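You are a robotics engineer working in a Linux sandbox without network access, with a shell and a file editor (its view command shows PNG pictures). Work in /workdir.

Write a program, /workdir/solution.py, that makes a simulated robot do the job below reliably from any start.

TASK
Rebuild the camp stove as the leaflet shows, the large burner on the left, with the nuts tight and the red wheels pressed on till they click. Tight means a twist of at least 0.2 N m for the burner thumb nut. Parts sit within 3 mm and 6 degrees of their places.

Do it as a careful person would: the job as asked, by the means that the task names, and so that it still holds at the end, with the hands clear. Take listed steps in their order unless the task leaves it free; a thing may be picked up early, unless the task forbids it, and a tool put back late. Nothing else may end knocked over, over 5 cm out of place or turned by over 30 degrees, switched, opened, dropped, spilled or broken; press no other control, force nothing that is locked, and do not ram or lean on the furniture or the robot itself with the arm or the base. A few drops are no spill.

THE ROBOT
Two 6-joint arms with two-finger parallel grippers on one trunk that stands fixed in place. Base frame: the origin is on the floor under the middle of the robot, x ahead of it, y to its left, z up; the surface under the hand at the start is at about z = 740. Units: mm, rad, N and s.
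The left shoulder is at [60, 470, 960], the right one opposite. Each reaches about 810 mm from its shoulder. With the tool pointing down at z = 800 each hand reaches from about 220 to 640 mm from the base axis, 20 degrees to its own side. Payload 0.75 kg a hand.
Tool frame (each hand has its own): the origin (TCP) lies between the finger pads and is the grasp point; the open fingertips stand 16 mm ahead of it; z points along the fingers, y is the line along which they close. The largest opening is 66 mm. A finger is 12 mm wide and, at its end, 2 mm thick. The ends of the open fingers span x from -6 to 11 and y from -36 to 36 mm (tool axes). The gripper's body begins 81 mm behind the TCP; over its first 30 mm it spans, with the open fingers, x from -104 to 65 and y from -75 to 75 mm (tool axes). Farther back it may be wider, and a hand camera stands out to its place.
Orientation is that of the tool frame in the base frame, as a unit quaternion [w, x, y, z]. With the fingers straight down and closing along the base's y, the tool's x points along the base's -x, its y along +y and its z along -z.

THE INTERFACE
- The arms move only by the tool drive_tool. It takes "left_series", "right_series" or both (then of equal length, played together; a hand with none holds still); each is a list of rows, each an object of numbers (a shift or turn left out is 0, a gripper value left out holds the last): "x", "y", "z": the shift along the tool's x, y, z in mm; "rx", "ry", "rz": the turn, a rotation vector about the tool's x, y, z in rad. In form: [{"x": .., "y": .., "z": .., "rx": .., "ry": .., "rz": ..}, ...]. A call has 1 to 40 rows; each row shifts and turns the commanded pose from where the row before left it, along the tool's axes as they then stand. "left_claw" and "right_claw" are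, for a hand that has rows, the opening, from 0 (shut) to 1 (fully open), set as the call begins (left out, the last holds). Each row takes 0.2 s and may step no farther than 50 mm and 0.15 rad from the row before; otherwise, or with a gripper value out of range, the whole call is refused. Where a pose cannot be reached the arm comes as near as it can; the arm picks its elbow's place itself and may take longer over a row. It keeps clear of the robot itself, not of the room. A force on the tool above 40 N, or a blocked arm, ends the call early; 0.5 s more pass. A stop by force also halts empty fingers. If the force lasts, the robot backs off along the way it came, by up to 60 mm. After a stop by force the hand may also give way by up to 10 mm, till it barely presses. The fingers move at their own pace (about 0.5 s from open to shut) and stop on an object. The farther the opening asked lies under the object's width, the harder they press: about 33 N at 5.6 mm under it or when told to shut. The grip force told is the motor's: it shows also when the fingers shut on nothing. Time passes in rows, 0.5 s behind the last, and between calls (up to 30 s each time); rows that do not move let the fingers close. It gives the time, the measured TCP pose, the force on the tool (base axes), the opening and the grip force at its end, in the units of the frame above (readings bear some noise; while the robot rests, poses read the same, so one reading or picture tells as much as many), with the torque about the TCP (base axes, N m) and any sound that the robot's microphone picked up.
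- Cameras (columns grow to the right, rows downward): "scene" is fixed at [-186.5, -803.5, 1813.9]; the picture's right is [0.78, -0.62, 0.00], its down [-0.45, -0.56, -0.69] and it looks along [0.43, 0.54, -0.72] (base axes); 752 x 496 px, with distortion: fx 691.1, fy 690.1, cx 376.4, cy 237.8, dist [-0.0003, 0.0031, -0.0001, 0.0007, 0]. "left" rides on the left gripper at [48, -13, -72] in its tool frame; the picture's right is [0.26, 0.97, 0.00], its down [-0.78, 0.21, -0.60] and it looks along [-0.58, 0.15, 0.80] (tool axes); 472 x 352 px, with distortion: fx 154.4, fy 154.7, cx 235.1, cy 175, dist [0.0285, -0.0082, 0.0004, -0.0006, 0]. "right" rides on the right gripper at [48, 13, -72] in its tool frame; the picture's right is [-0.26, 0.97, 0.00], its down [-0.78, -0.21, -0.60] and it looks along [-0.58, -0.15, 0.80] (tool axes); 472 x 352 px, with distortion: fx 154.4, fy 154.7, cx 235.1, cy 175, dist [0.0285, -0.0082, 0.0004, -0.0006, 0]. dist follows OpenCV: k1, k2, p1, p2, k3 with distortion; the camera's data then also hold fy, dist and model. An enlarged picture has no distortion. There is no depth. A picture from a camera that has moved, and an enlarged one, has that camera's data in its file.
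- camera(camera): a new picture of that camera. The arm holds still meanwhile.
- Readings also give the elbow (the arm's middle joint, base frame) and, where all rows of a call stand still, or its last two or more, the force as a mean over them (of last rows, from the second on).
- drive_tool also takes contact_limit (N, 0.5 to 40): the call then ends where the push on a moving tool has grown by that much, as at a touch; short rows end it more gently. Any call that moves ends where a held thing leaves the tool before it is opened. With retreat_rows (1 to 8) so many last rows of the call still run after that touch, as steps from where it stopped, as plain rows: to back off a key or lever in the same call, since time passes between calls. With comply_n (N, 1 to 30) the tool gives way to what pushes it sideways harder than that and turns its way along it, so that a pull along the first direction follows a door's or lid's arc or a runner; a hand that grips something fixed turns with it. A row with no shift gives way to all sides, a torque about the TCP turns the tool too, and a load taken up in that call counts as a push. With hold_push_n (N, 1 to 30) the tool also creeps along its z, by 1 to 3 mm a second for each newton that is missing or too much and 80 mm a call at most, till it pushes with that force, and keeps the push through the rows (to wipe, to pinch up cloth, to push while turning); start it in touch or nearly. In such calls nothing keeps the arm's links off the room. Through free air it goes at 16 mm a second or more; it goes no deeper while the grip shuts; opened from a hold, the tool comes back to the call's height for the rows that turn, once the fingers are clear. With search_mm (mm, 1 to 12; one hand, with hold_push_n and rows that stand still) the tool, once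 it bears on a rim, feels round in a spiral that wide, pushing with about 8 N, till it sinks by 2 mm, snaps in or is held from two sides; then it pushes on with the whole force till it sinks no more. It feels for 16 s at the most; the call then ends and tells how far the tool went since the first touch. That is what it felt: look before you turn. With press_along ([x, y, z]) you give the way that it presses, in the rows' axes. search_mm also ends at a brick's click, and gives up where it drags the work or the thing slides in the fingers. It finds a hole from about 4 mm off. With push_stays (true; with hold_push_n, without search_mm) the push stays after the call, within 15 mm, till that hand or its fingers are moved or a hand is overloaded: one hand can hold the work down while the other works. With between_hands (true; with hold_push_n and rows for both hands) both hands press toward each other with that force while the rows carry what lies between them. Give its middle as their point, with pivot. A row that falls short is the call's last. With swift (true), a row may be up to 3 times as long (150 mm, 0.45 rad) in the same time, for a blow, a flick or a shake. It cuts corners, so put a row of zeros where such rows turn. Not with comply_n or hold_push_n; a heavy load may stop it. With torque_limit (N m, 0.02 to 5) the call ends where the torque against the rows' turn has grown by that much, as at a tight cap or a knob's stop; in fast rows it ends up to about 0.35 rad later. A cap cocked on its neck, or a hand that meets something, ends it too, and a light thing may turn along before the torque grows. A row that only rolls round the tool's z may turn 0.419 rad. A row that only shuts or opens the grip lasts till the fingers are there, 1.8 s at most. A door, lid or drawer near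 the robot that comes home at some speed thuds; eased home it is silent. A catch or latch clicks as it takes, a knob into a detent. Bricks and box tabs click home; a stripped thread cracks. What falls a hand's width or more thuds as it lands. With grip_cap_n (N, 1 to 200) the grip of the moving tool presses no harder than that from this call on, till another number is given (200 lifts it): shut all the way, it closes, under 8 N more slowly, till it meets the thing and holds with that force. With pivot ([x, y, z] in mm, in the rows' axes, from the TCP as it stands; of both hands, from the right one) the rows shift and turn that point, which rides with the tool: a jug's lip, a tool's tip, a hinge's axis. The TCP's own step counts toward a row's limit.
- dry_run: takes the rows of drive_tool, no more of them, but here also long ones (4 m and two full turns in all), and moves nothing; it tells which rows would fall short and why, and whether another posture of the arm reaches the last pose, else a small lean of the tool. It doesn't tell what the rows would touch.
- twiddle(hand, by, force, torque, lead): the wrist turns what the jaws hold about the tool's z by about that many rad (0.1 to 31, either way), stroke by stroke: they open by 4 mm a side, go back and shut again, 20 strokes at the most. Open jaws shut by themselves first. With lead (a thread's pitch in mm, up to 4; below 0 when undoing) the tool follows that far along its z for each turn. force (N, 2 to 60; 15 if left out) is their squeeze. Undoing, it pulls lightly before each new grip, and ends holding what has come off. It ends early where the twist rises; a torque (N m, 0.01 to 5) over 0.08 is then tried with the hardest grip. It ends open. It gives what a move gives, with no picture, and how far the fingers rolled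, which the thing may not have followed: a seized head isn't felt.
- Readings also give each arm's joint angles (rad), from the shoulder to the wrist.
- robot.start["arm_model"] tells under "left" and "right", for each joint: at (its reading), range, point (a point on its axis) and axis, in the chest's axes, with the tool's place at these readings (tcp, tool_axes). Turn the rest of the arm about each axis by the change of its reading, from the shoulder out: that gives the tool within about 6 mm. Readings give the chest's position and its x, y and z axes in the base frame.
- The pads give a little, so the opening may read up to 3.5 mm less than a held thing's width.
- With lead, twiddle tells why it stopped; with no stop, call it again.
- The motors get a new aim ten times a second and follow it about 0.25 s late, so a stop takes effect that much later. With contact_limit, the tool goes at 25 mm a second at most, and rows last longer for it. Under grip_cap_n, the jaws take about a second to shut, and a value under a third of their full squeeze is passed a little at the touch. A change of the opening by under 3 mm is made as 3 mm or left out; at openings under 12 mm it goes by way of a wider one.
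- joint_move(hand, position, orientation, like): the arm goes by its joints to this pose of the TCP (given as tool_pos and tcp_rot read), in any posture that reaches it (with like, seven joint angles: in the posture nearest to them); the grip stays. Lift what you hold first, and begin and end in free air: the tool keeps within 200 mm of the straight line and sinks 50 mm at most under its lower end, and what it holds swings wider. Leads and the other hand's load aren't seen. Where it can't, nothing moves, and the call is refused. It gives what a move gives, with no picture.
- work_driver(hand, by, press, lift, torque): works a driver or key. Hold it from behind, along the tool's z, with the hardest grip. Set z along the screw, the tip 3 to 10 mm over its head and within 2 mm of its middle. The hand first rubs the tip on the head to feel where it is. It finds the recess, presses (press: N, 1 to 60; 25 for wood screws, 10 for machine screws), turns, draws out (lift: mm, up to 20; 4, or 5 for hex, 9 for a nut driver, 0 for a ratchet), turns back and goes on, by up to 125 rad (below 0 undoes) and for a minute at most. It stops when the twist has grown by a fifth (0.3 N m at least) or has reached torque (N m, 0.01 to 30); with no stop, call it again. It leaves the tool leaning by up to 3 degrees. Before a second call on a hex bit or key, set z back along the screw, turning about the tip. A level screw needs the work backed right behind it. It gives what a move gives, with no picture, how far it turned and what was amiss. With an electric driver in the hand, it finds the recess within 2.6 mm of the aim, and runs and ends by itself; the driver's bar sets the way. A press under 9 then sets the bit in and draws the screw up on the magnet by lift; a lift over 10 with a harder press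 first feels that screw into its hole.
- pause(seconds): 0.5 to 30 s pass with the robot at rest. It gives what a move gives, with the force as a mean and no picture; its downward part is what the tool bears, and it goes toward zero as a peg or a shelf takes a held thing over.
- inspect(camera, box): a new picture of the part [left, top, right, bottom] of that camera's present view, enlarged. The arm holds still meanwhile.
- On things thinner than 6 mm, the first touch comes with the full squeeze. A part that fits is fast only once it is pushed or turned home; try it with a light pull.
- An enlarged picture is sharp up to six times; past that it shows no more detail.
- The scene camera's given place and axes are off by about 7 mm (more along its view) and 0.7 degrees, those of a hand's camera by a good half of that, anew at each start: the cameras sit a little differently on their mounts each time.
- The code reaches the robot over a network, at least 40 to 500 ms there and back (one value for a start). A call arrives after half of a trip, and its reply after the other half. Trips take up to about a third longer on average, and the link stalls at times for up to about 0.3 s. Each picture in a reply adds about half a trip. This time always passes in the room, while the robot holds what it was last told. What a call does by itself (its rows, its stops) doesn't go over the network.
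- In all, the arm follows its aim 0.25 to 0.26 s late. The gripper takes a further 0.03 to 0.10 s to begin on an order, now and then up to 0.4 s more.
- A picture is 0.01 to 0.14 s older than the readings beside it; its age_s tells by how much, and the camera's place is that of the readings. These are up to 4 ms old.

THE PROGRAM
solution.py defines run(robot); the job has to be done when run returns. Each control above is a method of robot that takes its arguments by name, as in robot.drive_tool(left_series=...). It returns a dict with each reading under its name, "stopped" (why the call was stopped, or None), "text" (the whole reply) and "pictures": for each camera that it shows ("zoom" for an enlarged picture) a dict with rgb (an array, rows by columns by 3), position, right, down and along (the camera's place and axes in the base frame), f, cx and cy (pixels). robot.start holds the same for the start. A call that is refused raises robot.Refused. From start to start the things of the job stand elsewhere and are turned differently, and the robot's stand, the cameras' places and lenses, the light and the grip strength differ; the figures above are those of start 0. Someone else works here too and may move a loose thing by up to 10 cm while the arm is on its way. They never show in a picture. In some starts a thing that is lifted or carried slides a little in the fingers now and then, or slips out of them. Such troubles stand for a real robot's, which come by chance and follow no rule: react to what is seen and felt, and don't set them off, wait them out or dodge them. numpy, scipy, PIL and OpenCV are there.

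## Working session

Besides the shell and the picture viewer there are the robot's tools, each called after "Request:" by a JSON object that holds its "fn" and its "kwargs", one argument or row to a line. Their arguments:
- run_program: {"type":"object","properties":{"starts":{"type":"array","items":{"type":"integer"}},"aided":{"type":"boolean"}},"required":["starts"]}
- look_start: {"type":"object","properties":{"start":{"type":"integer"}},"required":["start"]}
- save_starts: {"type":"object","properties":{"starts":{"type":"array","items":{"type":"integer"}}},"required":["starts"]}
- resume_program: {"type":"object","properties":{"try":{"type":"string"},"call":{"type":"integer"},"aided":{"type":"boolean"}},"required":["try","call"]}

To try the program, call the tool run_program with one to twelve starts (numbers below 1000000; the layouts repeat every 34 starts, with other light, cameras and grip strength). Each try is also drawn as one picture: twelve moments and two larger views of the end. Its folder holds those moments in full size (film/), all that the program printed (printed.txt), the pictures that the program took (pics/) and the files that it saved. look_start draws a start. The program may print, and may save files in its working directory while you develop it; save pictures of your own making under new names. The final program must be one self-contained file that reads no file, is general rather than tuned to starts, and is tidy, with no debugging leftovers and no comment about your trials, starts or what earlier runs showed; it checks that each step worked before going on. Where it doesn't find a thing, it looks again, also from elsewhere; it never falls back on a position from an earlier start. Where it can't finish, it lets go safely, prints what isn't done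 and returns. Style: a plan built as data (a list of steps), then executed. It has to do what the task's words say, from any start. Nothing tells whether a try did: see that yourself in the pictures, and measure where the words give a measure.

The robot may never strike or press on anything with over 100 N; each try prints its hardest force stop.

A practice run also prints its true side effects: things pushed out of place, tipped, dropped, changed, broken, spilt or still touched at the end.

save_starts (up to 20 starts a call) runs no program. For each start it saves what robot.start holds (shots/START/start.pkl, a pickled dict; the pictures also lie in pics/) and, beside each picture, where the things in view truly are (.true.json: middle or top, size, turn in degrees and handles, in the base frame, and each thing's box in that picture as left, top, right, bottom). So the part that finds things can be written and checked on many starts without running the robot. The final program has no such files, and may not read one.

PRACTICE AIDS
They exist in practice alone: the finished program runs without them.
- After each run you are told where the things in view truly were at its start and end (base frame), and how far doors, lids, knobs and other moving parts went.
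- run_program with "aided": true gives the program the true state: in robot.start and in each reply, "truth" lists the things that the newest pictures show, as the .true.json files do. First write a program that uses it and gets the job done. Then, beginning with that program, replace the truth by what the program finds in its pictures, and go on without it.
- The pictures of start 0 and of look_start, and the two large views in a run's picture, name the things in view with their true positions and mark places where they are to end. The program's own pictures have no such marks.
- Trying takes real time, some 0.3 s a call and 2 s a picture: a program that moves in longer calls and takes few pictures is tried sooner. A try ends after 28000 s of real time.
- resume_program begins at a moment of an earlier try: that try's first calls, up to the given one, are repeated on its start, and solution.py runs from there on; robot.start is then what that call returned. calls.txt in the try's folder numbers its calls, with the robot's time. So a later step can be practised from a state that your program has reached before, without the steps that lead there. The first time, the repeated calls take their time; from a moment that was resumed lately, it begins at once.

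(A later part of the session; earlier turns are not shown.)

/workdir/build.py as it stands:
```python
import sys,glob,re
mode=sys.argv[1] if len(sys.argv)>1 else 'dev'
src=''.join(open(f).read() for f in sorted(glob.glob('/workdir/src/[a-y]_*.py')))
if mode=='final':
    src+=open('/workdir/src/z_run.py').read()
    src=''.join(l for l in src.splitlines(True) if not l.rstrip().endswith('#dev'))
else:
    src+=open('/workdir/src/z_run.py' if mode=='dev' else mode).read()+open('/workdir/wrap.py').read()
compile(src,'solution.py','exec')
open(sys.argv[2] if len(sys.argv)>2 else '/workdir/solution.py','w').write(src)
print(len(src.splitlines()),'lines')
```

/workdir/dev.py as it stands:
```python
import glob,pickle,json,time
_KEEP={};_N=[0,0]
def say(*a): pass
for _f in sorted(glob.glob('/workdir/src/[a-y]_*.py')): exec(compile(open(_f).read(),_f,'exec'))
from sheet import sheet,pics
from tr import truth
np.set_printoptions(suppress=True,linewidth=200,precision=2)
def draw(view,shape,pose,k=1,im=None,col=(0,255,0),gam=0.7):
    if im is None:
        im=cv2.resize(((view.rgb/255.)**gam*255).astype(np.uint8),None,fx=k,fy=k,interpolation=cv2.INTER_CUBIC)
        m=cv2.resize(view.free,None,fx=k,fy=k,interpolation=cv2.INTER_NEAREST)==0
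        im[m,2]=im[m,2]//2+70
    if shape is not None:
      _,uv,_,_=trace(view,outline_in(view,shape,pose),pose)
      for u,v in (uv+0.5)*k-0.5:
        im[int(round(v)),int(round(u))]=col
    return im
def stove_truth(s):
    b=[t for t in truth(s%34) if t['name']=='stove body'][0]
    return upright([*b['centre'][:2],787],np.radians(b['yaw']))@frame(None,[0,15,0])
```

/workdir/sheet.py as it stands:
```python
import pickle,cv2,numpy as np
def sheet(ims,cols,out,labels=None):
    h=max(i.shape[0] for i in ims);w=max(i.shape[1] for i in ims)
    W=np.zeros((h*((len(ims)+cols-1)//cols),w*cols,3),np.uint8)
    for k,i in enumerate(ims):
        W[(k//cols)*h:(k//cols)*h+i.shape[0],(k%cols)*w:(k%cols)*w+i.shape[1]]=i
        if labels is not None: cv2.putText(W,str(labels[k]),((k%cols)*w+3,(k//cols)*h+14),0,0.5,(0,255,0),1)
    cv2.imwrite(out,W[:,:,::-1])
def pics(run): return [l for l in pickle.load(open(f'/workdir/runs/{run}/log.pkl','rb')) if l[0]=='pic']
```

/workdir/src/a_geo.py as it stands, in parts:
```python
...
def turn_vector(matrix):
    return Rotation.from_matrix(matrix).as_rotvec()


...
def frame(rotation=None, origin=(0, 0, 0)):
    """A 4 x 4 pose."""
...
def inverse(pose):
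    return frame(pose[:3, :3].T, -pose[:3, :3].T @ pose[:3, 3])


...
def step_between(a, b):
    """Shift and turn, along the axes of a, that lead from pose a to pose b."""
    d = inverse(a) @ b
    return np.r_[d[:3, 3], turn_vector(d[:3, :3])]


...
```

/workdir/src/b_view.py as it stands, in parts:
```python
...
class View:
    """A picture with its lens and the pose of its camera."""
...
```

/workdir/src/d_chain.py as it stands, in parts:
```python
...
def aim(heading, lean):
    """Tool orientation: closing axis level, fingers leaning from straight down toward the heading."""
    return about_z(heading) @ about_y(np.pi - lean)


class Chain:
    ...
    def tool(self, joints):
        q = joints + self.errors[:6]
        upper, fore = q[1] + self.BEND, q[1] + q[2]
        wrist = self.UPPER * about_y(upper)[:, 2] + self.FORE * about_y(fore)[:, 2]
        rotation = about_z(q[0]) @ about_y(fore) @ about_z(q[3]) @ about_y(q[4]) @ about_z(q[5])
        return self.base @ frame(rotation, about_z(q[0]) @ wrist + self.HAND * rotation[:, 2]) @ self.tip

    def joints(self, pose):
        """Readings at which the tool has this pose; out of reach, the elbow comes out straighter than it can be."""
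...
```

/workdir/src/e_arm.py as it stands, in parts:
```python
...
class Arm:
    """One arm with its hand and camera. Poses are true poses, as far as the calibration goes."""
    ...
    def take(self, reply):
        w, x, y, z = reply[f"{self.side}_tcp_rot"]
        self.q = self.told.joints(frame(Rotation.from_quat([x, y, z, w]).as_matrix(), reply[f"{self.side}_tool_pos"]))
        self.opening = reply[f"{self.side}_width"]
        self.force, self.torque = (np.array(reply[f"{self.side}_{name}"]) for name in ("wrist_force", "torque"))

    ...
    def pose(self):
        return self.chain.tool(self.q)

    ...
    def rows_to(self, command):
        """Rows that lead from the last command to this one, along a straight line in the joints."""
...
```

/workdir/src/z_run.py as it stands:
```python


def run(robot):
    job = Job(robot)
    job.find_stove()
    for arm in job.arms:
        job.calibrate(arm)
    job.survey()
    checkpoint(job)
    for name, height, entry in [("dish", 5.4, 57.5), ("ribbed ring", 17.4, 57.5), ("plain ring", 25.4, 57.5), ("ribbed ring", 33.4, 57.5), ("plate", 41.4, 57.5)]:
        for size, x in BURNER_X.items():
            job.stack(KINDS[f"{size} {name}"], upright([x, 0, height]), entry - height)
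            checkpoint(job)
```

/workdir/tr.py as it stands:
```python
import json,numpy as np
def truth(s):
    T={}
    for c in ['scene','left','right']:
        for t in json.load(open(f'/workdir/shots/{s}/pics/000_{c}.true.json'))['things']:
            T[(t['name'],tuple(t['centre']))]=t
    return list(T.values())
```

View /workdir/runs/012_start3/film.png

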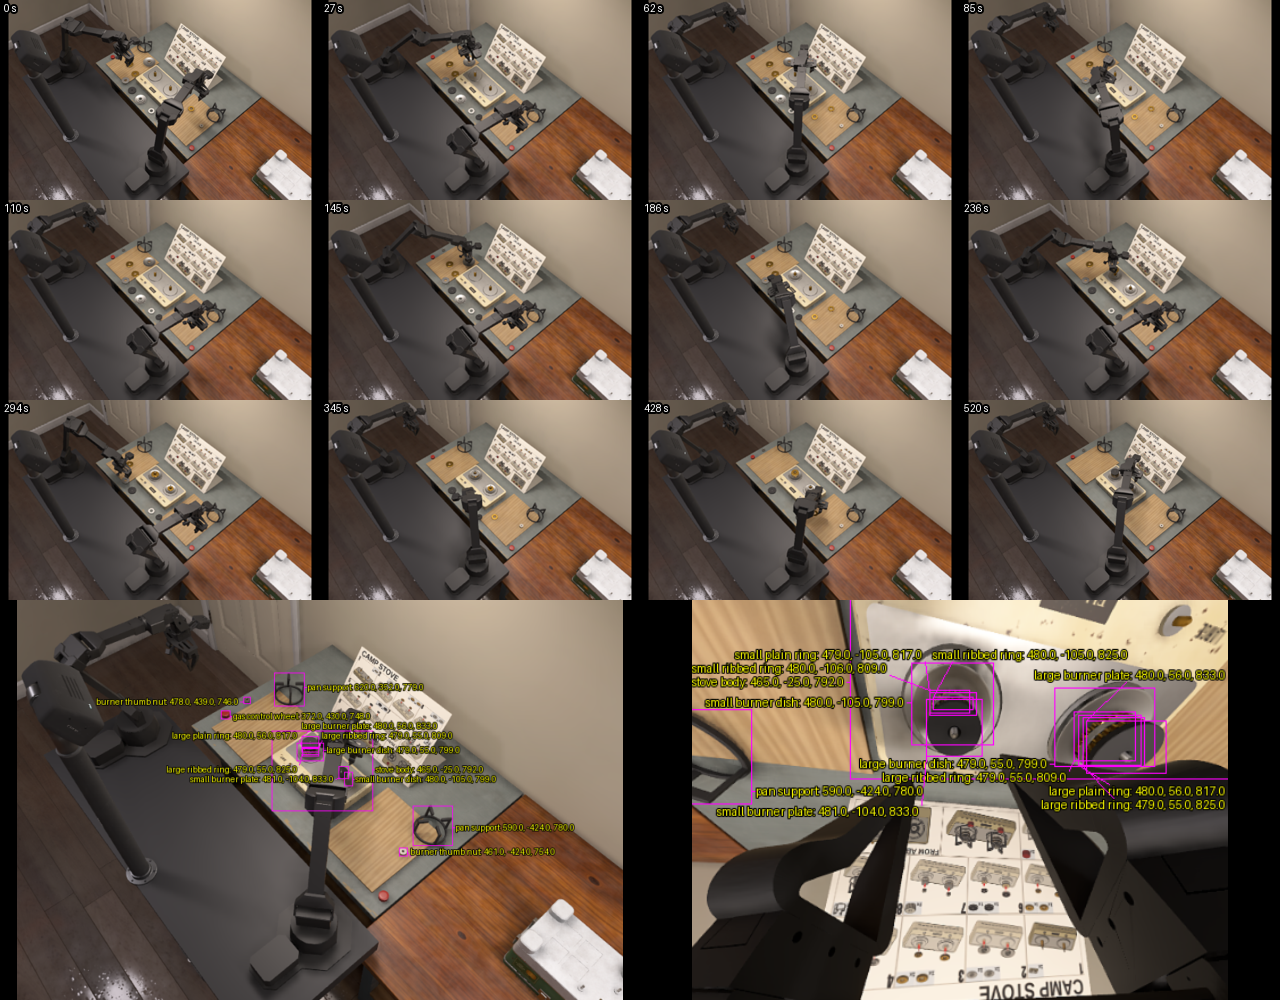

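```bash
cd /workdir; cat > jn.py <<'E'
from dev import *
import sys
C,K=pickle.load(open(f'runs/{sys.argv[1]}/log.pkl','rb'))
lo,hi=int(sys.argv[2]),int(sys.argv[3])
prev={}
np.set_printoptions(precision=0,formatter={'float':lambda x:f'{x:4.0f}'})
for side,n,c,q,tr,le in K['moves']:
    if side in prev and lo<=n<=hi:
        c0,q0=prev[side]
        print(side[0],n,len(C[n][1][side+'_series']),'trav',1e3*tr,'dq',1e3*(q-q0),'dc',1e3*(c-c0),'c-q',1e3*(c-q))
    prev[side]=(c,q)
E
python3 jn.py 012_start3 68 150
```

```text
l 68 19 trav [-349  908   18   -6  -94 -211] dq [-342  905 -424  -16 -628 -201] dc [-351  926 -425  -13 -633 -212] c-q [  -3   -8    2   -1   -7   -7]
l 70 7 trav [ -10   66   20   22  -84   -3] dq [  -9   68   14   25  -81   -8] dc [  -8   65   21   24  -86    1] c-q [  -3  -12    9   -2  -12    2]
l 71 4 trav [  -2    1    6   -3   -7    6] dq [  -1    3    4   -0   -7    5] dc [  -1    2    5   -6   -6   11] c-q [  -3  -13    9   -7  -11    8]
l 72 6 trav [   0   23    5   -2  -28    0] dq [  -0   24    3   -2  -28    1] dc [  -0   25    4    0  -28    1] c-q [  -3  -12   11   -5  -11    8]
l 73 3 trav [   0   23    5   -2  -28    0] dq [  -0   -1    2   -2   -4    3] dc [   0    0    0    0    0    0] c-q [  -3  -11    8   -3   -7    4]
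l 74 3 trav [   0  -22   -2    0   24    0] dq [  -0   -7   -6   -2   31    7] dc [   0  -58  -14   -0   29    0] c-q [  -2  -62   -0   -1   -9   -2]
l 75 4 trav [   0  -76  -20    0   95    1] dq [  -2  -77  -13    4   87   -0] dc [   0  -71  -23   -1   97   11] c-q [  -0  -56  -11   -5    2    9]
l 76 12 trav [-286  120   19   -7  -25   22] dq [-286   77 -361   -7  265   24] dc [-288  118 -344   -7  256   21] c-q [  -2  -15    6   -5   -8    6]
l 79 5 trav [   5    1   29  -11  -28    3] dq [   8    6   23   -4  -28    6] dc [  14    1   29  -11  -29    4] c-q [   4  -20   12  -12   -9    3]
l 80 4 trav [  -3   -5    5   -7    0   -3] dq [  -2    1    2  -14   -2   -1] dc [ -10  -44    4   -5   -0  -11] c-q [  -4  -65   14   -4   -7   -7]
l 81 4 trav [  -1   -6    4    6    2   -3] dq [  -0   -3    9    2   10    1] dc [  -0   -4    3    9    9   -0] c-q [  -3  -66    8    3   -8   -8]
l 82 4 trav [  -1   -3   -5    4   -8   -4] dq [  -0   -2  -16    8   -1   -2] dc [   0   -2  -19    3   -9    0] c-q [  -3  -67    5   -2  -16   -6]
l 83 15 trav [   0   63   85    0 -146    0] dq [  -4   51  102    2 -161  -11] dc [  -1  112   96   -4 -143   -1] c-q [  -0   -6   -0   -8    2    4]
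l 84 3 trav [   0   63   85    0 -146    0] dq [   0   -0   -0   -0    0    0] dc [   0    0    0    0    0    0] c-q [  -1   -6   -0   -8    2    4]
l 85 3 trav [   0  -13   -9    0   22    0] dq [  -0  -19   -4   -2   22    0] dc [   0  -72   -7   -0   18    0] c-q [  -0  -59   -3   -6   -2    3]
l 86 6 trav [   0  -48  -62    0  110    0] dq [  -1  -49  -63    1  116   -0] dc [   0  -50  -60    0  110   -0] c-q [   0  -61   -1   -7   -8    4]
l 88 25 trav [ 825 -1225 1182    0  204   98] dq [ 816 -1241 1198   -2  190   95] dc [ 830 -1201 1197   -1  206  101] c-q [  14  -21   -2   -5    9   10]
r 89 29 trav [1135 1140   23   16  -79  344] dq [1132 1142 -851   29 -287  333] dc [1146 1157 -851   15 -287  345] c-q [   2  -17    8   -6   -8    7]
r 91 12 trav [  11   40   31  -19  -73 -656] dq [   9  -17   16  -19  -10 -658] dc [  10   -5    7  -19   -7 -665] c-q [   3   -6   -1   -6   -5   -0]
r 93 7 trav [   2   77    8    0  -79    3] dq [   2   77    6   -0  -80    0] dc [   2   74   10    0  -80    8] c-q [   3   -9    3   -5   -5    7]
r 94 7 trav [   0   30    3    0  -30    3] dq [   0   30    8    0  -38   -1] dc [   1   30    3    1  -31    0] c-q [   3   -9   -2   -5    2    8]
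r 95 3 trav [   0   30    3    0  -30    3] dq [   1   -0   -1   -0    1    1] dc [   0    0    0    0    0    0] c-q [   3   -9   -1   -5    1    7]
r 96 3 trav [   0  -23   -1    0   23    0] dq [   1  -20    2   -2   21    2] dc [  -0  -64   -1   -0   27   -0] c-q [   1  -52   -4   -3    7    5]
r 97 4 trav [   0  -78  -17    0   95    0] dq [  -0  -73  -11   -0   97    2] dc [  -1  -77  -14   -0   94   -0] c-q [   1  -56   -7   -3    5    3]
r 98 14 trav [-386  141   14    0  -19  348] dq [-395  109 -422   -2  320  350] dc [-395  134 -390   -1  288  350] c-q [   1  -31   24   -2  -27    3]
r 101 5 trav [   8    6    4    3  -12   -1] dq [  10    3    4    1  -16   -2] dc [  12   11   -5    2   -4   -6] c-q [   3  -22   16   -1  -15   -2]
r 102 4 trav [  -1    3    1    2    3    0] dq [  -3   -0    5    0    8   -3] dc [  -7    2    0   -0   19    0] c-q [  -1  -20   11   -1   -4    1]
r 103 4 trav [   1    3   -4    2   -4    3] dq [   2    2   -5   -0  -16    2] dc [   6    0  -15    0  -17    5] c-q [   3  -23    2   -1   -5    4]
r 104 4 trav [  -1    1    1    2   11    0] dq [  -1   -2   14    0   12    2] dc [  -6    0   15   -0   20    0] c-q [  -3  -21    3   -1    4    2]
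r 105 15 trav [   0   64   66    0 -140    0] dq [  -0   60   69    1 -140   -1] dc [   0   61   78    2 -152   -1] c-q [  -2  -20   12    1   -8    1]
r 106 3 trav [   0   64   66    0 -140    0] dq [  -0    1   -2   -2    1    0] dc [   0    0    0    0    0    0] c-q [  -2  -21   14    3  -10    1]
r 107 3 trav [   0  -13   -9    0   22    0] dq [  -2  -13  -14    2   29    0] dc [  -0  -56  -22   -0   36   -0] c-q [  -0  -63    6    0   -3    1]
r 108 6 trav [   0  -45  -67    0  112    0] dq [  -0  -47  -69   -2  118    0] dc [  -0  -45  -68   -0  114   -0] c-q [  -0  -61    7    2   -8    1]
r 110 25 trav [-764 -1253 1255    0  -17  -33] dq [-760 -1260 1265   -2  -29  -31] dc [-766 -1229 1265   -3  -22  -36] c-q [  -6  -31    7    1   -1   -4]
l 111 22 trav [-699  845   17 -102 -107  643] dq [-701  837 -290  -92 -694  638] dc [-713  855 -286 -102 -712  642] c-q [   2   -3    3  -15   -9   14]
l 113 7 trav [  -2   99    9   -6  -76    8] dq [  -1  103   -4    5  -77 -232] dc [  -3   97   -0    7  -77 -234] c-q [  -1   -9    6  -12   -8   12]
l 114 4 trav [  -2    1    4   -1   -4    0] dq [  -1    5    2   -1   -5   -0] dc [  -0    2    3   -1   -4    1] c-q [   1  -12    7  -13   -7   13]
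l 115 6 trav [   0   29    4   -5  -33    6] dq [  -1   30    5   -5  -37    4] dc [  -0   33    2   -4  -35    5] c-q [   1   -9    4  -12   -5   15]
l 116 3 trav [   0   29    4   -5  -33    6] dq [  -1    0    1    4   -3   -7] dc [   0    0    0    0    0    0] c-q [   2   -9    3  -17   -2   22]
l 117 3 trav [   0  -28   -1    4   30   -4] dq [   3  -18   -1   -2   33   -2] dc [   0  -57  -10   17   36  -29] c-q [  -0  -48   -6    2    2   -4]
l 118 4 trav [   0  -99  -17   12  116  -16] dq [  -1  -98   -9   14  112  -29] dc [   0  -96  -16    6  117  -15] c-q [   1  -46  -14   -5    7   10]
l 119 18 trav [-114  453    6   90   -8 -464] dq [-110  401 -942   81  510 -454] dc [-115  433 -932   91  506 -469] c-q [  -3  -14   -4    4    2   -5]
l 122 4 trav [  -3   -3   21    4  -17  -10] dq [  -3    0   19    8  -18  -11] dc [  -2  -46   23    1  -21   -7] c-q [  -2  -60    0   -2    0   -1]
l 123 4 trav [   0   -3    2   -4    1    0] dq [  -1   -1    1   -8    8    8] dc [  -0    0    2  -13   10   14] c-q [  -1  -59    1   -6    2    5]
l 124 4 trav [   1   -2    1    5   -7   -7] dq [  10   -3    3    4   -5   -7] dc [  13    0    0   10   -9  -14] c-q [   2  -56   -2   -0   -2   -2]
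l 125 4 trav [  -9    1   -2    1   -2   -1] dq [  -7    3   -7    1    4   -3] dc [ -13   44  -12    1   -1   -1] c-q [  -4  -15   -7   -1   -8    0]
l 126 13 trav [   0   47   67    0 -117    0] dq [  -3   45   66   -0 -116   -0] dc [  -2   49   74    0 -111    1] c-q [  -2  -11    1   -0   -3    2]
l 127 3 trav [   0   47   67    0 -117    0] dq [  -0    1   -2    1    4    1] dc [   0    0    0    0    0    0] c-q [  -2  -12    3   -1   -7    0]
l 128 3 trav [   0  -12  -11    0   23    0] dq [  -2  -10  -13    6   31   -5] dc [   0  -58  -27   -0   39    0] c-q [  -0  -60  -10   -7    0    5]
l 129 6 trav [   0  -44  -70    0  114    2] dq [   1  -40  -77   -4  116    6] dc [   0  -43  -71   -1  116    9] c-q [  -1  -62   -4   -3    1    8]
l 131 25 trav [ 829 -1239 1233  -10  151   96] dq [ 824 -1257 1233  -11  148   95] dc [ 840 -1214 1239  -17  152  101] c-q [  15  -20    2   -9    4   14]
r 132 21 trav [ 433 1003   18    9  -89   26] dq [ 435  994 -589    9 -432   26] dc [ 442 1014 -596    6 -431   32] c-q [   1  -11    1   -2   -0    3]
r 134 7 trav [   2   96    9   -6  -54   -8] dq [   5   89  -21   -8  -31   -9] dc [   3   93  -23  -10  -38  -13] c-q [  -2   -8   -1   -4   -7   -1]
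r 135 4 trav [  -3   10   -4    2  -10    2] dq [  -1   11   -1   -5   -9    9] dc [  -7    8   -4    4   -8    6] c-q [  -8  -11   -4    5   -6   -4]
r 136 4 trav [  -2   -1   -3    7   -1   -7] dq [  -2   -0   -1    1   -3   -2] dc [   0  -37   -2   -0   -1   -5] c-q [  -6  -48   -5    3   -4   -7]
r 137 6 trav [   0   27    0    5  -28   -5] dq [  -1   26    0    2  -31   -0] dc [  -0   64   -0    4  -30   -3] c-q [  -5  -10   -5    5   -3   -9]
r 138 3 trav [   0   27    0    5  -28   -5] dq [  -1    2   -3    3    3   -5] dc [   0    0    0    0    0    0] c-q [  -4  -12   -2    2   -6   -5]
r 139 3 trav [   0  -24   -1    0   26    0] dq [  -1  -19    0    3   22   -1] dc [  -0  -59   -3   -0   29   -0] c-q [  -3  -52   -5   -1    0   -4]
r 140 4 trav [   0  -83  -19    0  102    0] dq [  -1  -81  -13   -1   96   -1] dc [  -0  -82  -17   -0  101    0] c-q [  -2  -53   -9   -0    5   -3]
r 141 15 trav [ 329  262   10    0  -13   13] dq [ 327  228 -636    2  415   10] dc [ 333  260 -616   -1  387   18] c-q [   3  -21   11   -3  -22    5]
r 144 5 trav [   3   -7   38   -4  -48    5] dq [   5  -10   39   -6  -57    3] dc [   3  -46   34   -4  -43    4] c-q [   1  -57    6   -2   -8    6]
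r 145 4 trav [  -2    3   -1    1    9    2] dq [  -4   -0    0    2    5    4] dc [  -8   43  -10    5   17    1] c-q [  -3  -14   -5    2    4    3]
r 146 4 trav [   2    3   -1   -1    3   -2] dq [   3    8  -13   -1   14   -2] dc [   8    0    0   -4    2   -9] c-q [   2  -22    9   -2   -8   -4]
r 147 4 trav [  -1   -5   12    0  -11    0] dq [  -2   -1    4    1  -11   -2] dc [  -8  -40   10    0  -12   -0] c-q [  -4  -61   15   -2   -8   -2]
r 148 13 trav [   0   45   72    0 -111    0] dq [  -1   35   86    0 -121   -1] dc [   1   88   69   -1 -111    2] c-q [  -2   -8   -3   -3    1    2]
r 149 3 trav [   0   45   72    0 -111    0] dq [  -1    0   -0   -0    0   -1] dc [   0    0    0    0    0    0] c-q [  -1   -9   -2   -3    1    3]
r 150 3 trav [   0  -12  -11    0   23    0] dq [  -0  -15   -9   -1   28   -2] dc [  -0  -64   -9   -0   25   -0] c-q [  -1  -57   -3   -3   -2    4]
```

```bash
cd /workdir; cat > jn2.py <<'E'
from dev import *
import sys
C,K=pickle.load(open(f'runs/{sys.argv[1]}/log.pkl','rb'))
class R: pass
r=R();r.start=pickle.load(open('shots/3/start.pkl','rb'))
A={s:Arm(r,s) for s in('left','right')}
np.set_printoptions(precision=1,formatter={'float':lambda x:f'{x:7.1f}'})
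D=[]
for n in range(int(sys.argv[2]),int(sys.argv[3])):
    nm,k,rep,_=C[n];a=A['left']
    if 'left_tool_pos' in rep:
        a.take(rep);j=np.array(rep['left_joint angles'])[[0,1,3,4,5,6]]
        print(n,nm[:5],1e3*j,1e3*(a.q-j),a.told.tool(a.q)[:3,3]-a.told.tool(j)[:3,3])
    else:
        p=list(rep['pictures'].values())[0];p=dict(p,rgb=np.zeros((9,9,3),np.uint8));v=View(p);q=a.told.joints(v.told@inverse(a.CAMERAS['left']));print(n,nm[:5],' '*50,1e3*(q-j),a.told.tool(q)[:3,3]-a.told.tool(j)[:3,3])
E
python3 jn2.py 012_start3 68 96; python3 - <<'E'
import pickle
C,K=pickle.load(open('/workdir/runs/012_start3/log.pkl','rb'))
print(C[73][2]['text']);print(C[83][2]['text']);print(C[77][2].keys())
E
```

```text
68 drive [  480.0   742.0  1237.0    19.0   998.0    47.0] [ -959.8     0.0    -1.4   -39.2     1.4   -94.5] [    0.1  -518.5     0.4]
69 inspe                                                    [ -958.9    -3.4     7.5   -39.6    -5.3   -92.3] [   -0.6  -517.6    -0.3]
70 drive [  489.0   810.0  1250.0    -3.0   916.0    54.0] [ -977.3     0.2    -0.6     7.7     2.8  -109.9] [   -0.0  -521.2    -0.1]
71 drive [  489.0   815.0  1251.0    -3.0   913.0    51.0] [ -978.8    -1.6     2.7     7.4    -1.6  -102.4] [   -0.4  -521.4     0.1]
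72 drive [  490.0   840.0  1257.0    -3.0   883.0    51.0] [ -979.9    -2.3    -0.5     5.0     0.8  -101.2] [    0.4  -521.9     1.4]
73 drive [  490.0   838.0  1258.0     0.0   880.0    47.0] [ -980.2    -1.2     0.9     0.1    -0.3   -94.0] [   -0.1  -523.1     0.4]
74 drive [  490.0   831.0  1253.0     0.0   909.0    42.0] [ -980.5    -1.0     0.1    -1.6     1.8   -82.5] [   -0.4  -520.9     0.5]
75 drive [  492.0   754.0  1237.0    -2.0  1000.0    40.0] [ -984.5    -1.1     3.3     4.0    -2.5   -80.5] [   -0.5  -521.9    -0.3]
76 drive [  780.0   833.0   874.0     3.0  1265.0    16.0] [-1558.8    -3.0     5.3    -8.0    -2.1   -32.6] [   -0.2  -834.7     0.1]
77 inspe                                                    [-1557.6    -7.0    14.3    -7.3    -7.4   -30.9] [   -0.1  -833.5    -0.3]
78 inspe                                                    [-1557.6    -6.9    14.2    -7.2    -7.3   -30.9] [   -0.2  -833.5    -0.3]
79 drive [  771.0   840.0   899.0     9.0  1237.0    10.0] [-1541.8    -4.2     3.8   -18.0    -2.1   -20.2] [   -0.0  -827.6     1.3]
80 drive [  773.0   840.0   902.0    23.0  1234.0    10.0] [-1546.1    -3.0     2.5   -45.6    -1.2   -20.8] [   -0.1  -832.9     1.0]
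81 drive [  773.0   838.0   909.0    21.0  1246.0    10.0] [-1546.3    -3.6     4.1   -41.5    -3.2   -19.7] [   -0.1  -827.0     0.9]
82 drive [  773.0   834.0   895.0    12.0  1243.0    12.0] [-1546.3    -1.1     2.4   -24.4    -1.3   -23.9] [   -0.3  -830.8    -0.1]
83 drive [  777.0   887.0   997.0    10.0  1080.0    23.0] [-1553.9    -2.9     2.0   -20.4     0.6   -45.6] [   -0.2  -831.4     1.1]
84 drive [  777.0   887.0   997.0    10.0  1082.0    23.0] [-1553.7    -3.0     1.9   -20.5    -1.2   -45.4] [    0.2  -831.0     1.2]
85 drive [  777.0   866.0   995.0    12.0  1103.0    23.0] [-1553.9    -1.5     0.2   -24.3     0.2   -45.1] [    0.1  -830.7     0.8]
86 drive [  777.0   817.0   932.0    12.0  1218.0    23.0] [-1554.4    -1.1     0.1   -23.5     1.4   -45.3] [   -0.3  -830.2     0.5]
87 inspe                                                    [-1553.2    -6.8    12.3   -24.4    -6.9   -44.7] [   -0.5  -829.2     0.2]
88 drive [  -38.0  -424.0  2129.0    14.0  1412.0   -72.0] [   76.5    -1.2     1.5   -27.7    -3.0   144.5] [    0.2    12.4    -0.2]
89 drive [  -38.0  -426.0  2133.0    14.0  1412.0   -72.0] [   77.4    -0.9     0.8   -27.5    -0.5   143.4] [   -0.1    12.6    -0.0]
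90 inspe                                                    [-1058.5  1226.8  -991.3   -51.1  -192.9 -1257.9] [    4.7  -471.0  -200.4]
91 drive [  -40.0  -428.0  2133.0    12.0  1414.0   -72.0] [   78.2    -0.4     2.2   -23.4    -2.7   141.9] [   -0.0    13.5    -0.6]
92 inspe                                                    [-1066.6  1216.1  -982.5   -28.3  -199.7 -1950.1] [    4.0  -470.8  -196.6]
93 drive [  -40.0  -428.0  2135.0    12.0  1414.0   -72.0] [   78.6    -0.7     0.1   -23.4    -2.2   142.3] [    0.4    13.6     0.1]
94 drive [  -40.0  -428.0  2135.0    12.0  1414.0   -72.0] [   79.1    -1.1     0.4   -23.4    -2.1   142.8] [    0.3    13.7     0.1]
95 drive [  -40.0  -429.0  2135.0    12.0  1414.0   -72.0] [   79.1    -0.4     0.7   -23.4    -2.1   142.8] [    0.2    13.7    -0.1]
clock: 143.4
left_tool_pos: [550.0, 208.4, 769.0]
left_tcp_rot: [0.08, 0.219, 0.972, -0.022]
left_wrist_force: [6.1, -2.1, 9.1]
left_mean force: [4.81, -2.46, 8.44]
left_torque: [0.37, 0.2, 0.11]
left_width: 33.1
left_gripper_force: 33.2
left_joint angles: [0.49, 0.838, 0.0, 1.258, 0.0, 0.88, 0.047]
left_elbow: [292.1, 345.9, 1115.9]
right_tool_pos: [295.0, -479.4, 1022.6]
right_tcp_rot: [-0.003, 0.01, 1.0, 0.007]
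right_wrist_force: [1.9, -0.4, -0.1]
right_mean force: [2.16, -0.29, -0.26]
right_torque: [0.0, 0.06, 0.0]
right_width: 0.0
right_gripper_force: 25.6
right_joint angles: [-0.051, -0.398, 0.0, 2.093, 0.012, 1.452, -0.031]
right_elbow: [-1.2, -467.0, 1260.0]
left joints allow a turn about the tool's z of: [2.967, -2.967]
chest position: [-0.4, -0.0, 960.2]
chest axes: [[1.0, 0.0, 0.0002], [0.0, 1.0, 0.0001], [-0.0002, -0.0001, 1.0]]
clock: 158.4
left_tool_pos: [479.9, 54.4, 815.0]
left_tcp_rot: [0.08, 0.365, 0.927, -0.039]
left_wrist_force: [5.0, -3.5, 6.3]
left_mean force: [3.62, -3.88, 4.55]
left_torque: [0.2, 0.23, 0.01]
left_width: 33.1
left_gripper_force: 33.1
left_joint angles: [0.777, 0.887, 0.0, 0.997, 0.01, 1.08, 0.023]
left_elbow: [253.1, 281.0, 1104.1]
right_tool_pos: [294.7, -479.4, 1023.0]
right_tcp_rot: [-0.002, 0.011, 1.0, 0.007]
right_wrist_force: [1.0, -0.4, 0.0]
right_mean force: [1.31, -0.01, -0.08]
right_torque: [0.0, 0.02, 0.0]
right_width: 0.0
right_gripper_force: 25.9
right_joint angles: [-0.051, -0.4, 0.0, 2.093, 0.014, 1.452, -0.031]
right_elbow: [-1.9, -467.0, 1260.1]
left joints allow a turn about the tool's z of: [2.967, -2.967]
chest position: [-0.2, -0.0, 960.2]
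chest axes: [[1.0, 0.0, 0.0], [0.0, 1.0, 0.0], [0.0, 0.0, 1.0]]
dict_keys(['stopped', 'text', '1.92 times; it has an f, cx and cy of its own', 'truth', 'pictures'])
```

```bash
cd /workdir; cat > ex/e3.py <<'E'

def run(robot):
    a=Arm(robot,'right');out=[]
    J=lambda r:np.array(r['right_joint angles'])[[0,1,3,4,5,6]]
    for P in (frame(aim(.6,.3),[520,-150,900]),frame(aim(0.1,0),[380,-400,860])):
        x,y,z,w=Rotation.from_matrix(P[:3,:3]).as_quat()
        r=robot.joint_move(hand='right',position=P[:3,3].tolist(),orientation=[w,x,y,z]);a.take(r)
        a.command=c0=a.told.joints(P);say('jm',1e3*(c0-J(r)),r['clock'])
        r=robot.pause(seconds=2);say('jm',1e3*(c0-J(r)))
        s=np.array([1,4,2,1.5,1.5,1.5])*1e-3
        for k in [20,20,21,22,23,21,19,17,15,13,11,9,7,5,3,1,3,5,7,9,11,13,15,17,19,-10,-10,10,10,-10,10]:
            r=robot.drive_tool(right_series=a.rows_to(c0+k*s)+[{'x':0}]*2);j1=J(r);f=r['right_wrist_force']
            r=robot.pause(seconds=1);j2=J(r)
            out.append((k,1e3*(j1-c0),1e3*(a.command-j1),1e3*(a.command-j2),f))
    _KEEP['o']=out
E
python3 build.py ex/e3.py; python3 - <<'E'
from dev import *
class R: pass
for n in range(0,34,3):
    r=R();r.start=pickle.load(open(f'shots/{n}/start.pkl','rb'));o=[]
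    for s in('left','right'):
        a=Arm(r,s);o+=[step_between(a.pose@a.mount,a.lens.pose)*[1,1,1,1e3,1e3,1e3],turn_vector(a.pose[:3,:3]@aim(0,0).T)*1e3]
    print(n,*[x.round(1) for x in o])
E
```

```text
1459 lines
0 [-0.4 -0.6 -0.3  0.3  1.4  0.9] [ 6.  8. -0.] [-0.3 -0.1 -0.7 -0.3  0.   0.2] [-8.  6.  2.]
3 [ 1.2  0.   0.1 -0.  -0.2  1. ] [10.  6. -0.] [ 0.   0.3 -0.6  0.3  0.2 -0.9] [-2. 10.  0.]
6 [-0.  -1.  -0.5  1.1 -1.4  1.4] [10.  6. -0.] [-0.3  0.2 -0.8 -0.6 -3.1  1.2] [-6.  8.  6.]
9 [ 0.4 -0.6 -0.4 -0.4  0.1 -1.6] [12.  6.  0.] [-0.  -0.1 -0.6  1.1 -0.1 -1. ] [-6.  6.  2.]
12 [-0.6 -0.2 -0.3 -1.  -0.1 -1.5] [12.  6. -2.] [-0.4  0.3 -0.3 -0.4  0.1 -0.5] [-4.  8.  2.]
15 [ 0.   0.3  0.4 -2.2  0.3  1.3] [12. 10. -0.] [ 0.   0.9 -0.4 -0.8  0.9  1.2] [-4.  8. -0.]
18 [ 0.8 -0.7  0.2  0.9  1.8  1.4] [ 8.  8. -2.] [ 0.3 -0.1 -1.1  2.9 -1.1  1.2] [-8.  8.  4.]
21 [-0.8 -0.4 -0.   2.   0.6  1.7] [12.  8. -2.] [-0.4  0.4 -0.3  2.4  1.4  1.3] [-4. 12.  0.]
24 [-0.4  0.1  0.3  0.  -2.9 -0.5] [14.  8. -2.] [-0.4  0.6 -0.4  0.5 -1.6 -0. ] [-6.  2. -0.]
27 [ 0.7 -0.3 -0.   0.6  1.1  0.1] [12.  6. -2.] [ 0.2  0.  -0.2  0.6  0.8 -0.6] [-4.  8.  2.]
30 [-0.4  0.   0.4 -2.6 -0.1 -0.2] [12.  6. -2.] [ 0.2  0.7 -0.1  0.2  1.1 -0.4] [-4.  8. -0.]
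33 [-0.4  0.1  0.4 -0.2  0.2 -1.1] [14.  6. -2.] [-0.2  0.5  0.   0.2 -0.8 -0.6] [-6.  8.  2.]
```

Request:
{"fn": "run_program", "kwargs": {
  "starts": [3],
  "aided": true
}}

```text
start 3: the program ran to its end; ended at 180 s after 128 calls; force stops 0; side effects: none; picture: runs/013_start3/film.png
truly, at the start (base frame, mm): stove body middle [465.0, -25.0, 792.0], turned -90.0 degrees; large burner dish middle [549.0, 209.0, 754.0], turned -177.0 degrees; large ribbed ring middle [401.0, 187.0, 752.0], turned -67.0 degrees; large plain ring middle [312.0, 183.0, 752.0], turned -22.0 degrees; large ribbed ring middle [425.0, 287.0, 752.0], turned -90.0 degrees; large burner plate middle [298.0, 89.0, 744.0], turned -120.0 degrees; pan support middle [620.0, 352.0, 779.0], turned -79.0 degrees; small burner dish middle [296.0, -10.0, 746.0], turned 96.0 degrees; small ribbed ring middle [377.0, -265.0, 752.0], turned 44.0 degrees; small plain ring middle [294.0, -129.0, 744.0], turned 81.0 degrees; small ribbed ring middle [502.0, -289.0, 752.0], turned 79.0 degrees; small burner plate middle [300.0, -198.0, 749.0], turned 38.0 degrees; pan support middle [590.0, -424.0, 780.0], turned 15.0 degrees; gas control wheel middle [372.0, 430.0, 748.0], turned 135.0 degrees; burner thumb nut middle [461.0, -424.0, 754.0], turned -26.0 degrees; gas control wheel middle [312.0, -492.0, 748.0], turned 129.0 degrees
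truly, at the end (base frame, mm): stove body middle [465.0, -25.0, 792.0], turned -90.0 degrees; large burner dish middle [549.0, 209.0, 754.0], turned -177.0 degrees; large ribbed ring middle [401.0, 187.0, 752.0], turned -67.0 degrees; large plain ring middle [312.0, 183.0, 752.0], turned -22.0 degrees; large ribbed ring middle [425.0, 287.0, 752.0], turned -90.0 degrees; large burner plate middle [298.0, 89.0, 744.0], turned -120.0 degrees; pan support middle [620.0, 352.0, 779.0], turned -79.0 degrees; small burner dish middle [296.0, -10.0, 746.0], turned 96.0 degrees; small ribbed ring middle [377.0, -265.0, 752.0], turned 44.0 degrees; small plain ring middle [294.0, -129.0, 744.0], turned 81.0 degrees; small ribbed ring middle [502.0, -289.0, 752.0], turned 79.0 degrees; small burner plate middle [300.0, -198.0, 749.0], turned 38.0 degrees; pan support middle [590.0, -424.0, 780.0], turned 15.0 degrees; gas control wheel middle [372.0, 430.0, 748.0], turned 135.0 degrees; burner thumb nut middle [461.0, -424.0, 754.0], turned -26.0 degrees; gas control wheel middle [312.0, -492.0, 748.0], turned 129.0 degrees
[1 1s] jm [  2.49  -5.8  -14.92  -1.03  -5.67  -4.18] 1.30
[2 4s] jm [  1.49  -6.8  -11.92  -0.03  -3.67  -4.18]
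[65 92s] jm [ -6.77 -34.78   6.21   2.    -7.84  -1.77] 91.50
[66 94s] jm [ -4.77 -32.78   2.21   3.    -5.84  -1.77]
```

```bash
cd /workdir; python3 - <<'E'
from dev import *
C,K=pickle.load(open(sorted(glob.glob('runs/*'))[-1]+'/log.pkl','rb'))
np.set_printoptions(formatter={'float':lambda x:f'{x:3.0f}'})
for k,a,b,c,f in K['o']: print(f'{k:3d}',a,b,c-b)
E
```

```text
 20 [ 19  89  38  27  29  25] [  1  -9   2   3   1   5] [  0   0   0   0   0   0]
 20 [ 19  91  39  27  29  25] [  1 -11   1   3   1   5] [  0   0   0   0   0   0]
 21 [ 20  93  50  27  27  27] [  1  -9  -8   4   5   4] [  0   0   0   0   0   0]
 22 [ 20  93  50  27  27  34] [  2  -5  -6   6   6  -1] [  0  -2   0   0   0   0]
 23 [ 20 100  50  34  34  34] [  3  -8  -4   0   1   0] [ -2  -2   0   0   0   0]
 21 [ 22 102  46  34  39  30] [ -1 -18  -4  -3  -7   1] [  2   0   0   0   2   0]
 19 [ 20 102  41  26  37  30] [ -1 -26  -3   2  -8  -2] [  0   0   0   0   0   0]
 17 [ 19 102  36  26  34  27] [ -2 -34  -2  -1  -8  -2] [  0   0   0  -1   0   0]
 15 [ 19 100  34  24  30  27] [ -4 -40  -4  -2  -7  -5] [  0   0   0   0   0   0]
 13 [ 15  98  34  22  22  16] [ -2 -46  -8  -3  -2   3] [  0   2   0   0   0   0]
 11 [ 12  93  31  22  22  13] [ -1 -49  -9  -6  -5   3] [  0   2   2   0   0   0]
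  9 [ 10  82  29  15  15  13] [ -1 -46 -11  -2  -1   0] [  0   0   0   0   0   0]
  7 [  8  72  25   8   9  13] [ -1 -44 -11   2   2  -3] [  0   2   0   0   0   0]
  5 [  6  70  15   8  11  13] [ -1 -50  -5  -1  -3  -6] [  0   1   0   0  -2   0]
  3 [  5  58  15   6   6   4] [ -2 -46  -9  -2  -1   0] [  0   2   0   1   0   0]
  1 [  1  53  12   5   6   2] [  0 -49 -10  -4  -4  -1] [  0   2   2   0   0   0]
  3 [  1  51  10   6   4   2] [  2 -39  -4  -2   1   2] [  0   0   0   0   0   0]
  5 [  1  49  10   6   6   6] [  4 -29   0   1   2   1] [ -2   0  -2   0   0   0]
  7 [  5  49  12  10  13   6] [  2 -21   2   0  -2   4] [  0   0   0   0   0   0]
  9 [  6  49  13  10  13   6] [  3 -13   5   3   1   7] [  0  -2  -2   0   0   0]
 11 [ 10  53  22  15  15  14] [  1  -9   0   1   2   2] [  0   0   0   0   0   0]
 13 [ 12  63  24  19  25  16] [  1 -11   2   0  -5   3] [  0   0  -1   0   0   0]
 15 [ 15  70  27  19  23  18] [  0 -10   3   3  -0   4] [  0   0  -2   0   0   0]
 17 [ 15  74  36  24  23  21] [  2  -6  -2   1   3   4] [ -2   0  -2   0   0   0]
 19 [ 17  84  46  29  27  21] [  2  -8  -8  -1   2   7] [  0   0   0   0   0   0]
-10 [ -9  -0 -11 -13 -10 -19] [ -1 -40  -9  -2  -5   4] [  0   0   0   0   2   0]
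-10 [ -9  -1 -11 -13 -12 -19] [ -1 -39  -9  -2  -3   4] [  0   0  -2   0   0   0]
 10 [  8  49  10  15  20   6] [  2  -9  10  -0  -5   9] [  0   0   0   0   0   0]
 10 [  8  51  12  15  20   6] [  2 -11   8  -0  -5   9] [  0   0   0   0  -2   0]
-10 [-11   6 -11 -13  -5 -13] [  1 -46  -9  -2 -10  -2] [  0   2   0   0   0   2]
 10 [  6  49  22  13  11   9] [  4  -9  -2   2   4   6] [  0   0   0   0   0   0]
 20 [ 17  80  41  26  29  25] [  3   0  -1   4   1   5] [  0   0   0   0   0   0]
 20 [ 17  80  43  26  29  25] [  3   0  -3   4   1   5] [  0  -2   0   0   0   0]
 21 [ 19  86  45  35  29  25] [  2  -2  -3  -4   3   7] [  2   0   0   0   0   0]
 22 [ 21  93  46  31  29  32] [  1  -5  -2   2   4   1] [ -1   0   0   0   0   0]
 23 [ 22  94  46  31  31  32] [  1  -2   0   3   4   3] [  0   0  -2   0   2   0]
 21 [ 22  96  48  31  31  32] [ -1 -12  -6   0   1  -0] [  0   0   2   0   0   0]
 19 [ 21  96  45  30  27  30] [ -2 -20  -7  -2   2  -1] [  0   0   0   0   0   0]
 17 [ 19  96  39  23  27  30] [ -2 -28  -5   2  -1  -4] [  0   2   1   0   0   0]
 15 [ 17  94  38  23  27  26] [ -2 -34  -8  -1  -4  -3] [  0   1   2   0   0   0]
 13 [ 15  86  36  19  22  21] [ -2 -34 -10   0  -2  -1] [  0   0   2   0   0   0]
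 11 [ 14  77  29  17  20  21] [ -3 -33  -7  -1  -3  -4] [  0   0   0   0   0   0]
  9 [ 12  68  27  16  19  14] [ -3 -32  -9  -3  -5  -0] [  0   0   0   0   0   0]
  7 [  8  60  22  16  17  14] [ -1 -32  -8  -6  -6  -3] [  0   0   2   2   0   0]
  5 [  7  53  17   9  15   5] [ -2 -33  -7  -2  -7   3] [  0   0   0   0   2   0]
  3 [  5  44  15   9  10   5] [ -2 -32  -9  -5  -5  -0] [  0   2   2   0   2   0]
  1 [  1  33  12   3   8  -3] [  0 -29 -10  -2  -6   5] [  0   0   0   0   2   0]
  3 [  5  32  12   3   5   4] [ -2 -20  -6   1  -0   1] [  0   0   0   0   0   0]
  5 [  5  32  13   9   6   7] [  0 -12  -3  -2   2   1] [  0   0   0   0   0   0]
  7 [  8  32  15   9   6   7] [ -1  -4  -1   1   5   4] [  0   0  -2   0   0   0]
  9 [ 10  35  18  10  10  14] [ -1   1   0   3   4  -0] [  0  -2  -2   0   0   0]
 11 [ 12  46  27  17  10  14] [ -1  -2  -5  -1   7   3] [  0   0  -2   0   0   0]
 13 [ 12  53  29  17  13  14] [  1  -1  -3   2   7   6] [  0   0   0   0  -2   0]
 15 [ 15  61  34  19  17  21] [  0  -1  -4   3   6   2] [  0   0   0   0   0  -2]
 17 [ 19  68  38  23  22  30] [ -2   0  -4   2   4  -4] [  0  -2   0   0   0   0]
 19 [ 21  75  41  23  22  30] [ -2   1  -3   5   7  -1] [  0   0  -2   0   0   0]
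-10 [ -0  -9  -6 -16  -9  -5] [-10 -31 -14   1  -6 -10] [  2   0   2   0   2   2]
-10 [ -2  -9  -8 -16 -11  -7] [ -8 -31 -12   1  -4  -8] [  0   1   1   0   0   0]
 10 [ 17  42  25   9   8  21] [ -7  -2  -5   6   7  -6] [  0   0   0   0   0   0]
 10 [ 17  42  27   9   8  21] [ -7  -2  -7   6   7  -6] [  0   0   0   0   0   0]
-10 [ -2 -12  -6 -16 -16  -5] [ -8 -28 -14   1   1 -10] [  0   0   0   0   2   0]
 10 [ 14  39  22  14   8  12] [ -4   1  -2   1   7   3] [  0  -1   0   0  -2   0]
```

```bash
cd /workdir; cat > ex/e3.py <<'E'

def run(robot):
    a=Arm(robot,'right');out=[]
    J=lambda r:np.array(r['right_joint angles'])[[0,1,3,4,5,6]]
    for P in (frame(aim(.6,.3),[520,-150,900]),):
        x,y,z,w=Rotation.from_matrix(P[:3,:3]).as_quat()
        r=robot.joint_move(hand='right',position=P[:3,3].tolist(),orientation=[w,x,y,z]);a.take(r)
        a.command=c0=a.told.joints(P)
        def do(tag,c,rows=None):
            r=robot.drive_tool(right_series=(rows or a.rows_to(c))+[{'x':0}]*2);j1=J(r)
            out.append((tag,1e3*(a.command-c0),1e3*(j1-c0),np.array(r['right_tool_pos'])-P[:3,3]))
        for k in range(10): do('tiny',c0+1e-5*(k%2+1))
        for k in range(1,13): do('waist',c0+[1e-3*k,0,0,0,0,0])
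        for k in range(1,13): do('elbow',c0+[.012,0,2e-3*k,0,0,0])
        for k in range(10): do('same',c0+[.012+.02*(k%2==0),0,.024,0,0,0])
        for k in range(8):
            c=c0+[.012+.02*(k%2==0),0,.024,0,0,0];do('slow',c,[r for q in np.linspace(a.command,c,9)[1:] for r in a.rows_to(q)])
    _KEEP['o']=out
E
python3 build.py ex/e3.py
```

```text
1462 lines
```

Request:
{"fn": "run_program", "kwargs": {
  "starts": [3],
  "aided": true
}}

```text
start 3: the program ran to its end; ended at 73 s after 53 calls; force stops 0; side effects: none; picture: runs/014_start3/film.png
truly, at the start (base frame, mm): stove body middle [465.0, -25.0, 792.0], turned -90.0 degrees; large burner dish middle [549.0, 209.0, 754.0], turned -177.0 degrees; large ribbed ring middle [401.0, 187.0, 752.0], turned -67.0 degrees; large plain ring middle [312.0, 183.0, 752.0], turned -22.0 degrees; large ribbed ring middle [425.0, 287.0, 752.0], turned -90.0 degrees; large burner plate middle [298.0, 89.0, 744.0], turned -120.0 degrees; pan support middle [620.0, 352.0, 779.0], turned -79.0 degrees; small burner dish middle [296.0, -10.0, 746.0], turned 96.0 degrees; small ribbed ring middle [377.0, -265.0, 752.0], turned 44.0 degrees; small plain ring middle [294.0, -129.0, 744.0], turned 81.0 degrees; small ribbed ring middle [502.0, -289.0, 752.0], turned 79.0 degrees; small burner plate middle [300.0, -198.0, 749.0], turned 38.0 degrees; pan support middle [590.0, -424.0, 780.0], turned 15.0 degrees; gas control wheel middle [372.0, 430.0, 748.0], turned 135.0 degrees; burner thumb nut middle [461.0, -424.0, 754.0], turned -26.0 degrees; gas control wheel middle [312.0, -492.0, 748.0], turned 129.0 degrees
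truly, at the end (base frame, mm): stove body middle [465.0, -25.0, 792.0], turned -90.0 degrees; large burner dish middle [549.0, 209.0, 754.0], turned -177.0 degrees; large ribbed ring middle [401.0, 187.0, 752.0], turned -67.0 degrees; large plain ring middle [312.0, 183.0, 752.0], turned -22.0 degrees; large ribbed ring middle [425.0, 287.0, 752.0], turned -90.0 degrees; large burner plate middle [298.0, 89.0, 744.0], turned -120.0 degrees; pan support middle [620.0, 352.0, 779.0], turned -79.0 degrees; small burner dish middle [296.0, -10.0, 746.0], turned 96.0 degrees; small ribbed ring middle [377.0, -265.0, 752.0], turned 44.0 degrees; small plain ring middle [294.0, -129.0, 744.0], turned 81.0 degrees; small ribbed ring middle [502.0, -289.0, 752.0], turned 79.0 degrees; small burner plate middle [300.0, -198.0, 749.0], turned 38.0 degrees; pan support middle [590.0, -424.0, 780.0], turned 15.0 degrees; gas control wheel middle [372.0, 430.0, 748.0], turned 135.0 degrees; burner thumb nut middle [461.0, -424.0, 754.0], turned -26.0 degrees; gas control wheel middle [312.0, -492.0, 748.0], turned 129.0 degrees
```

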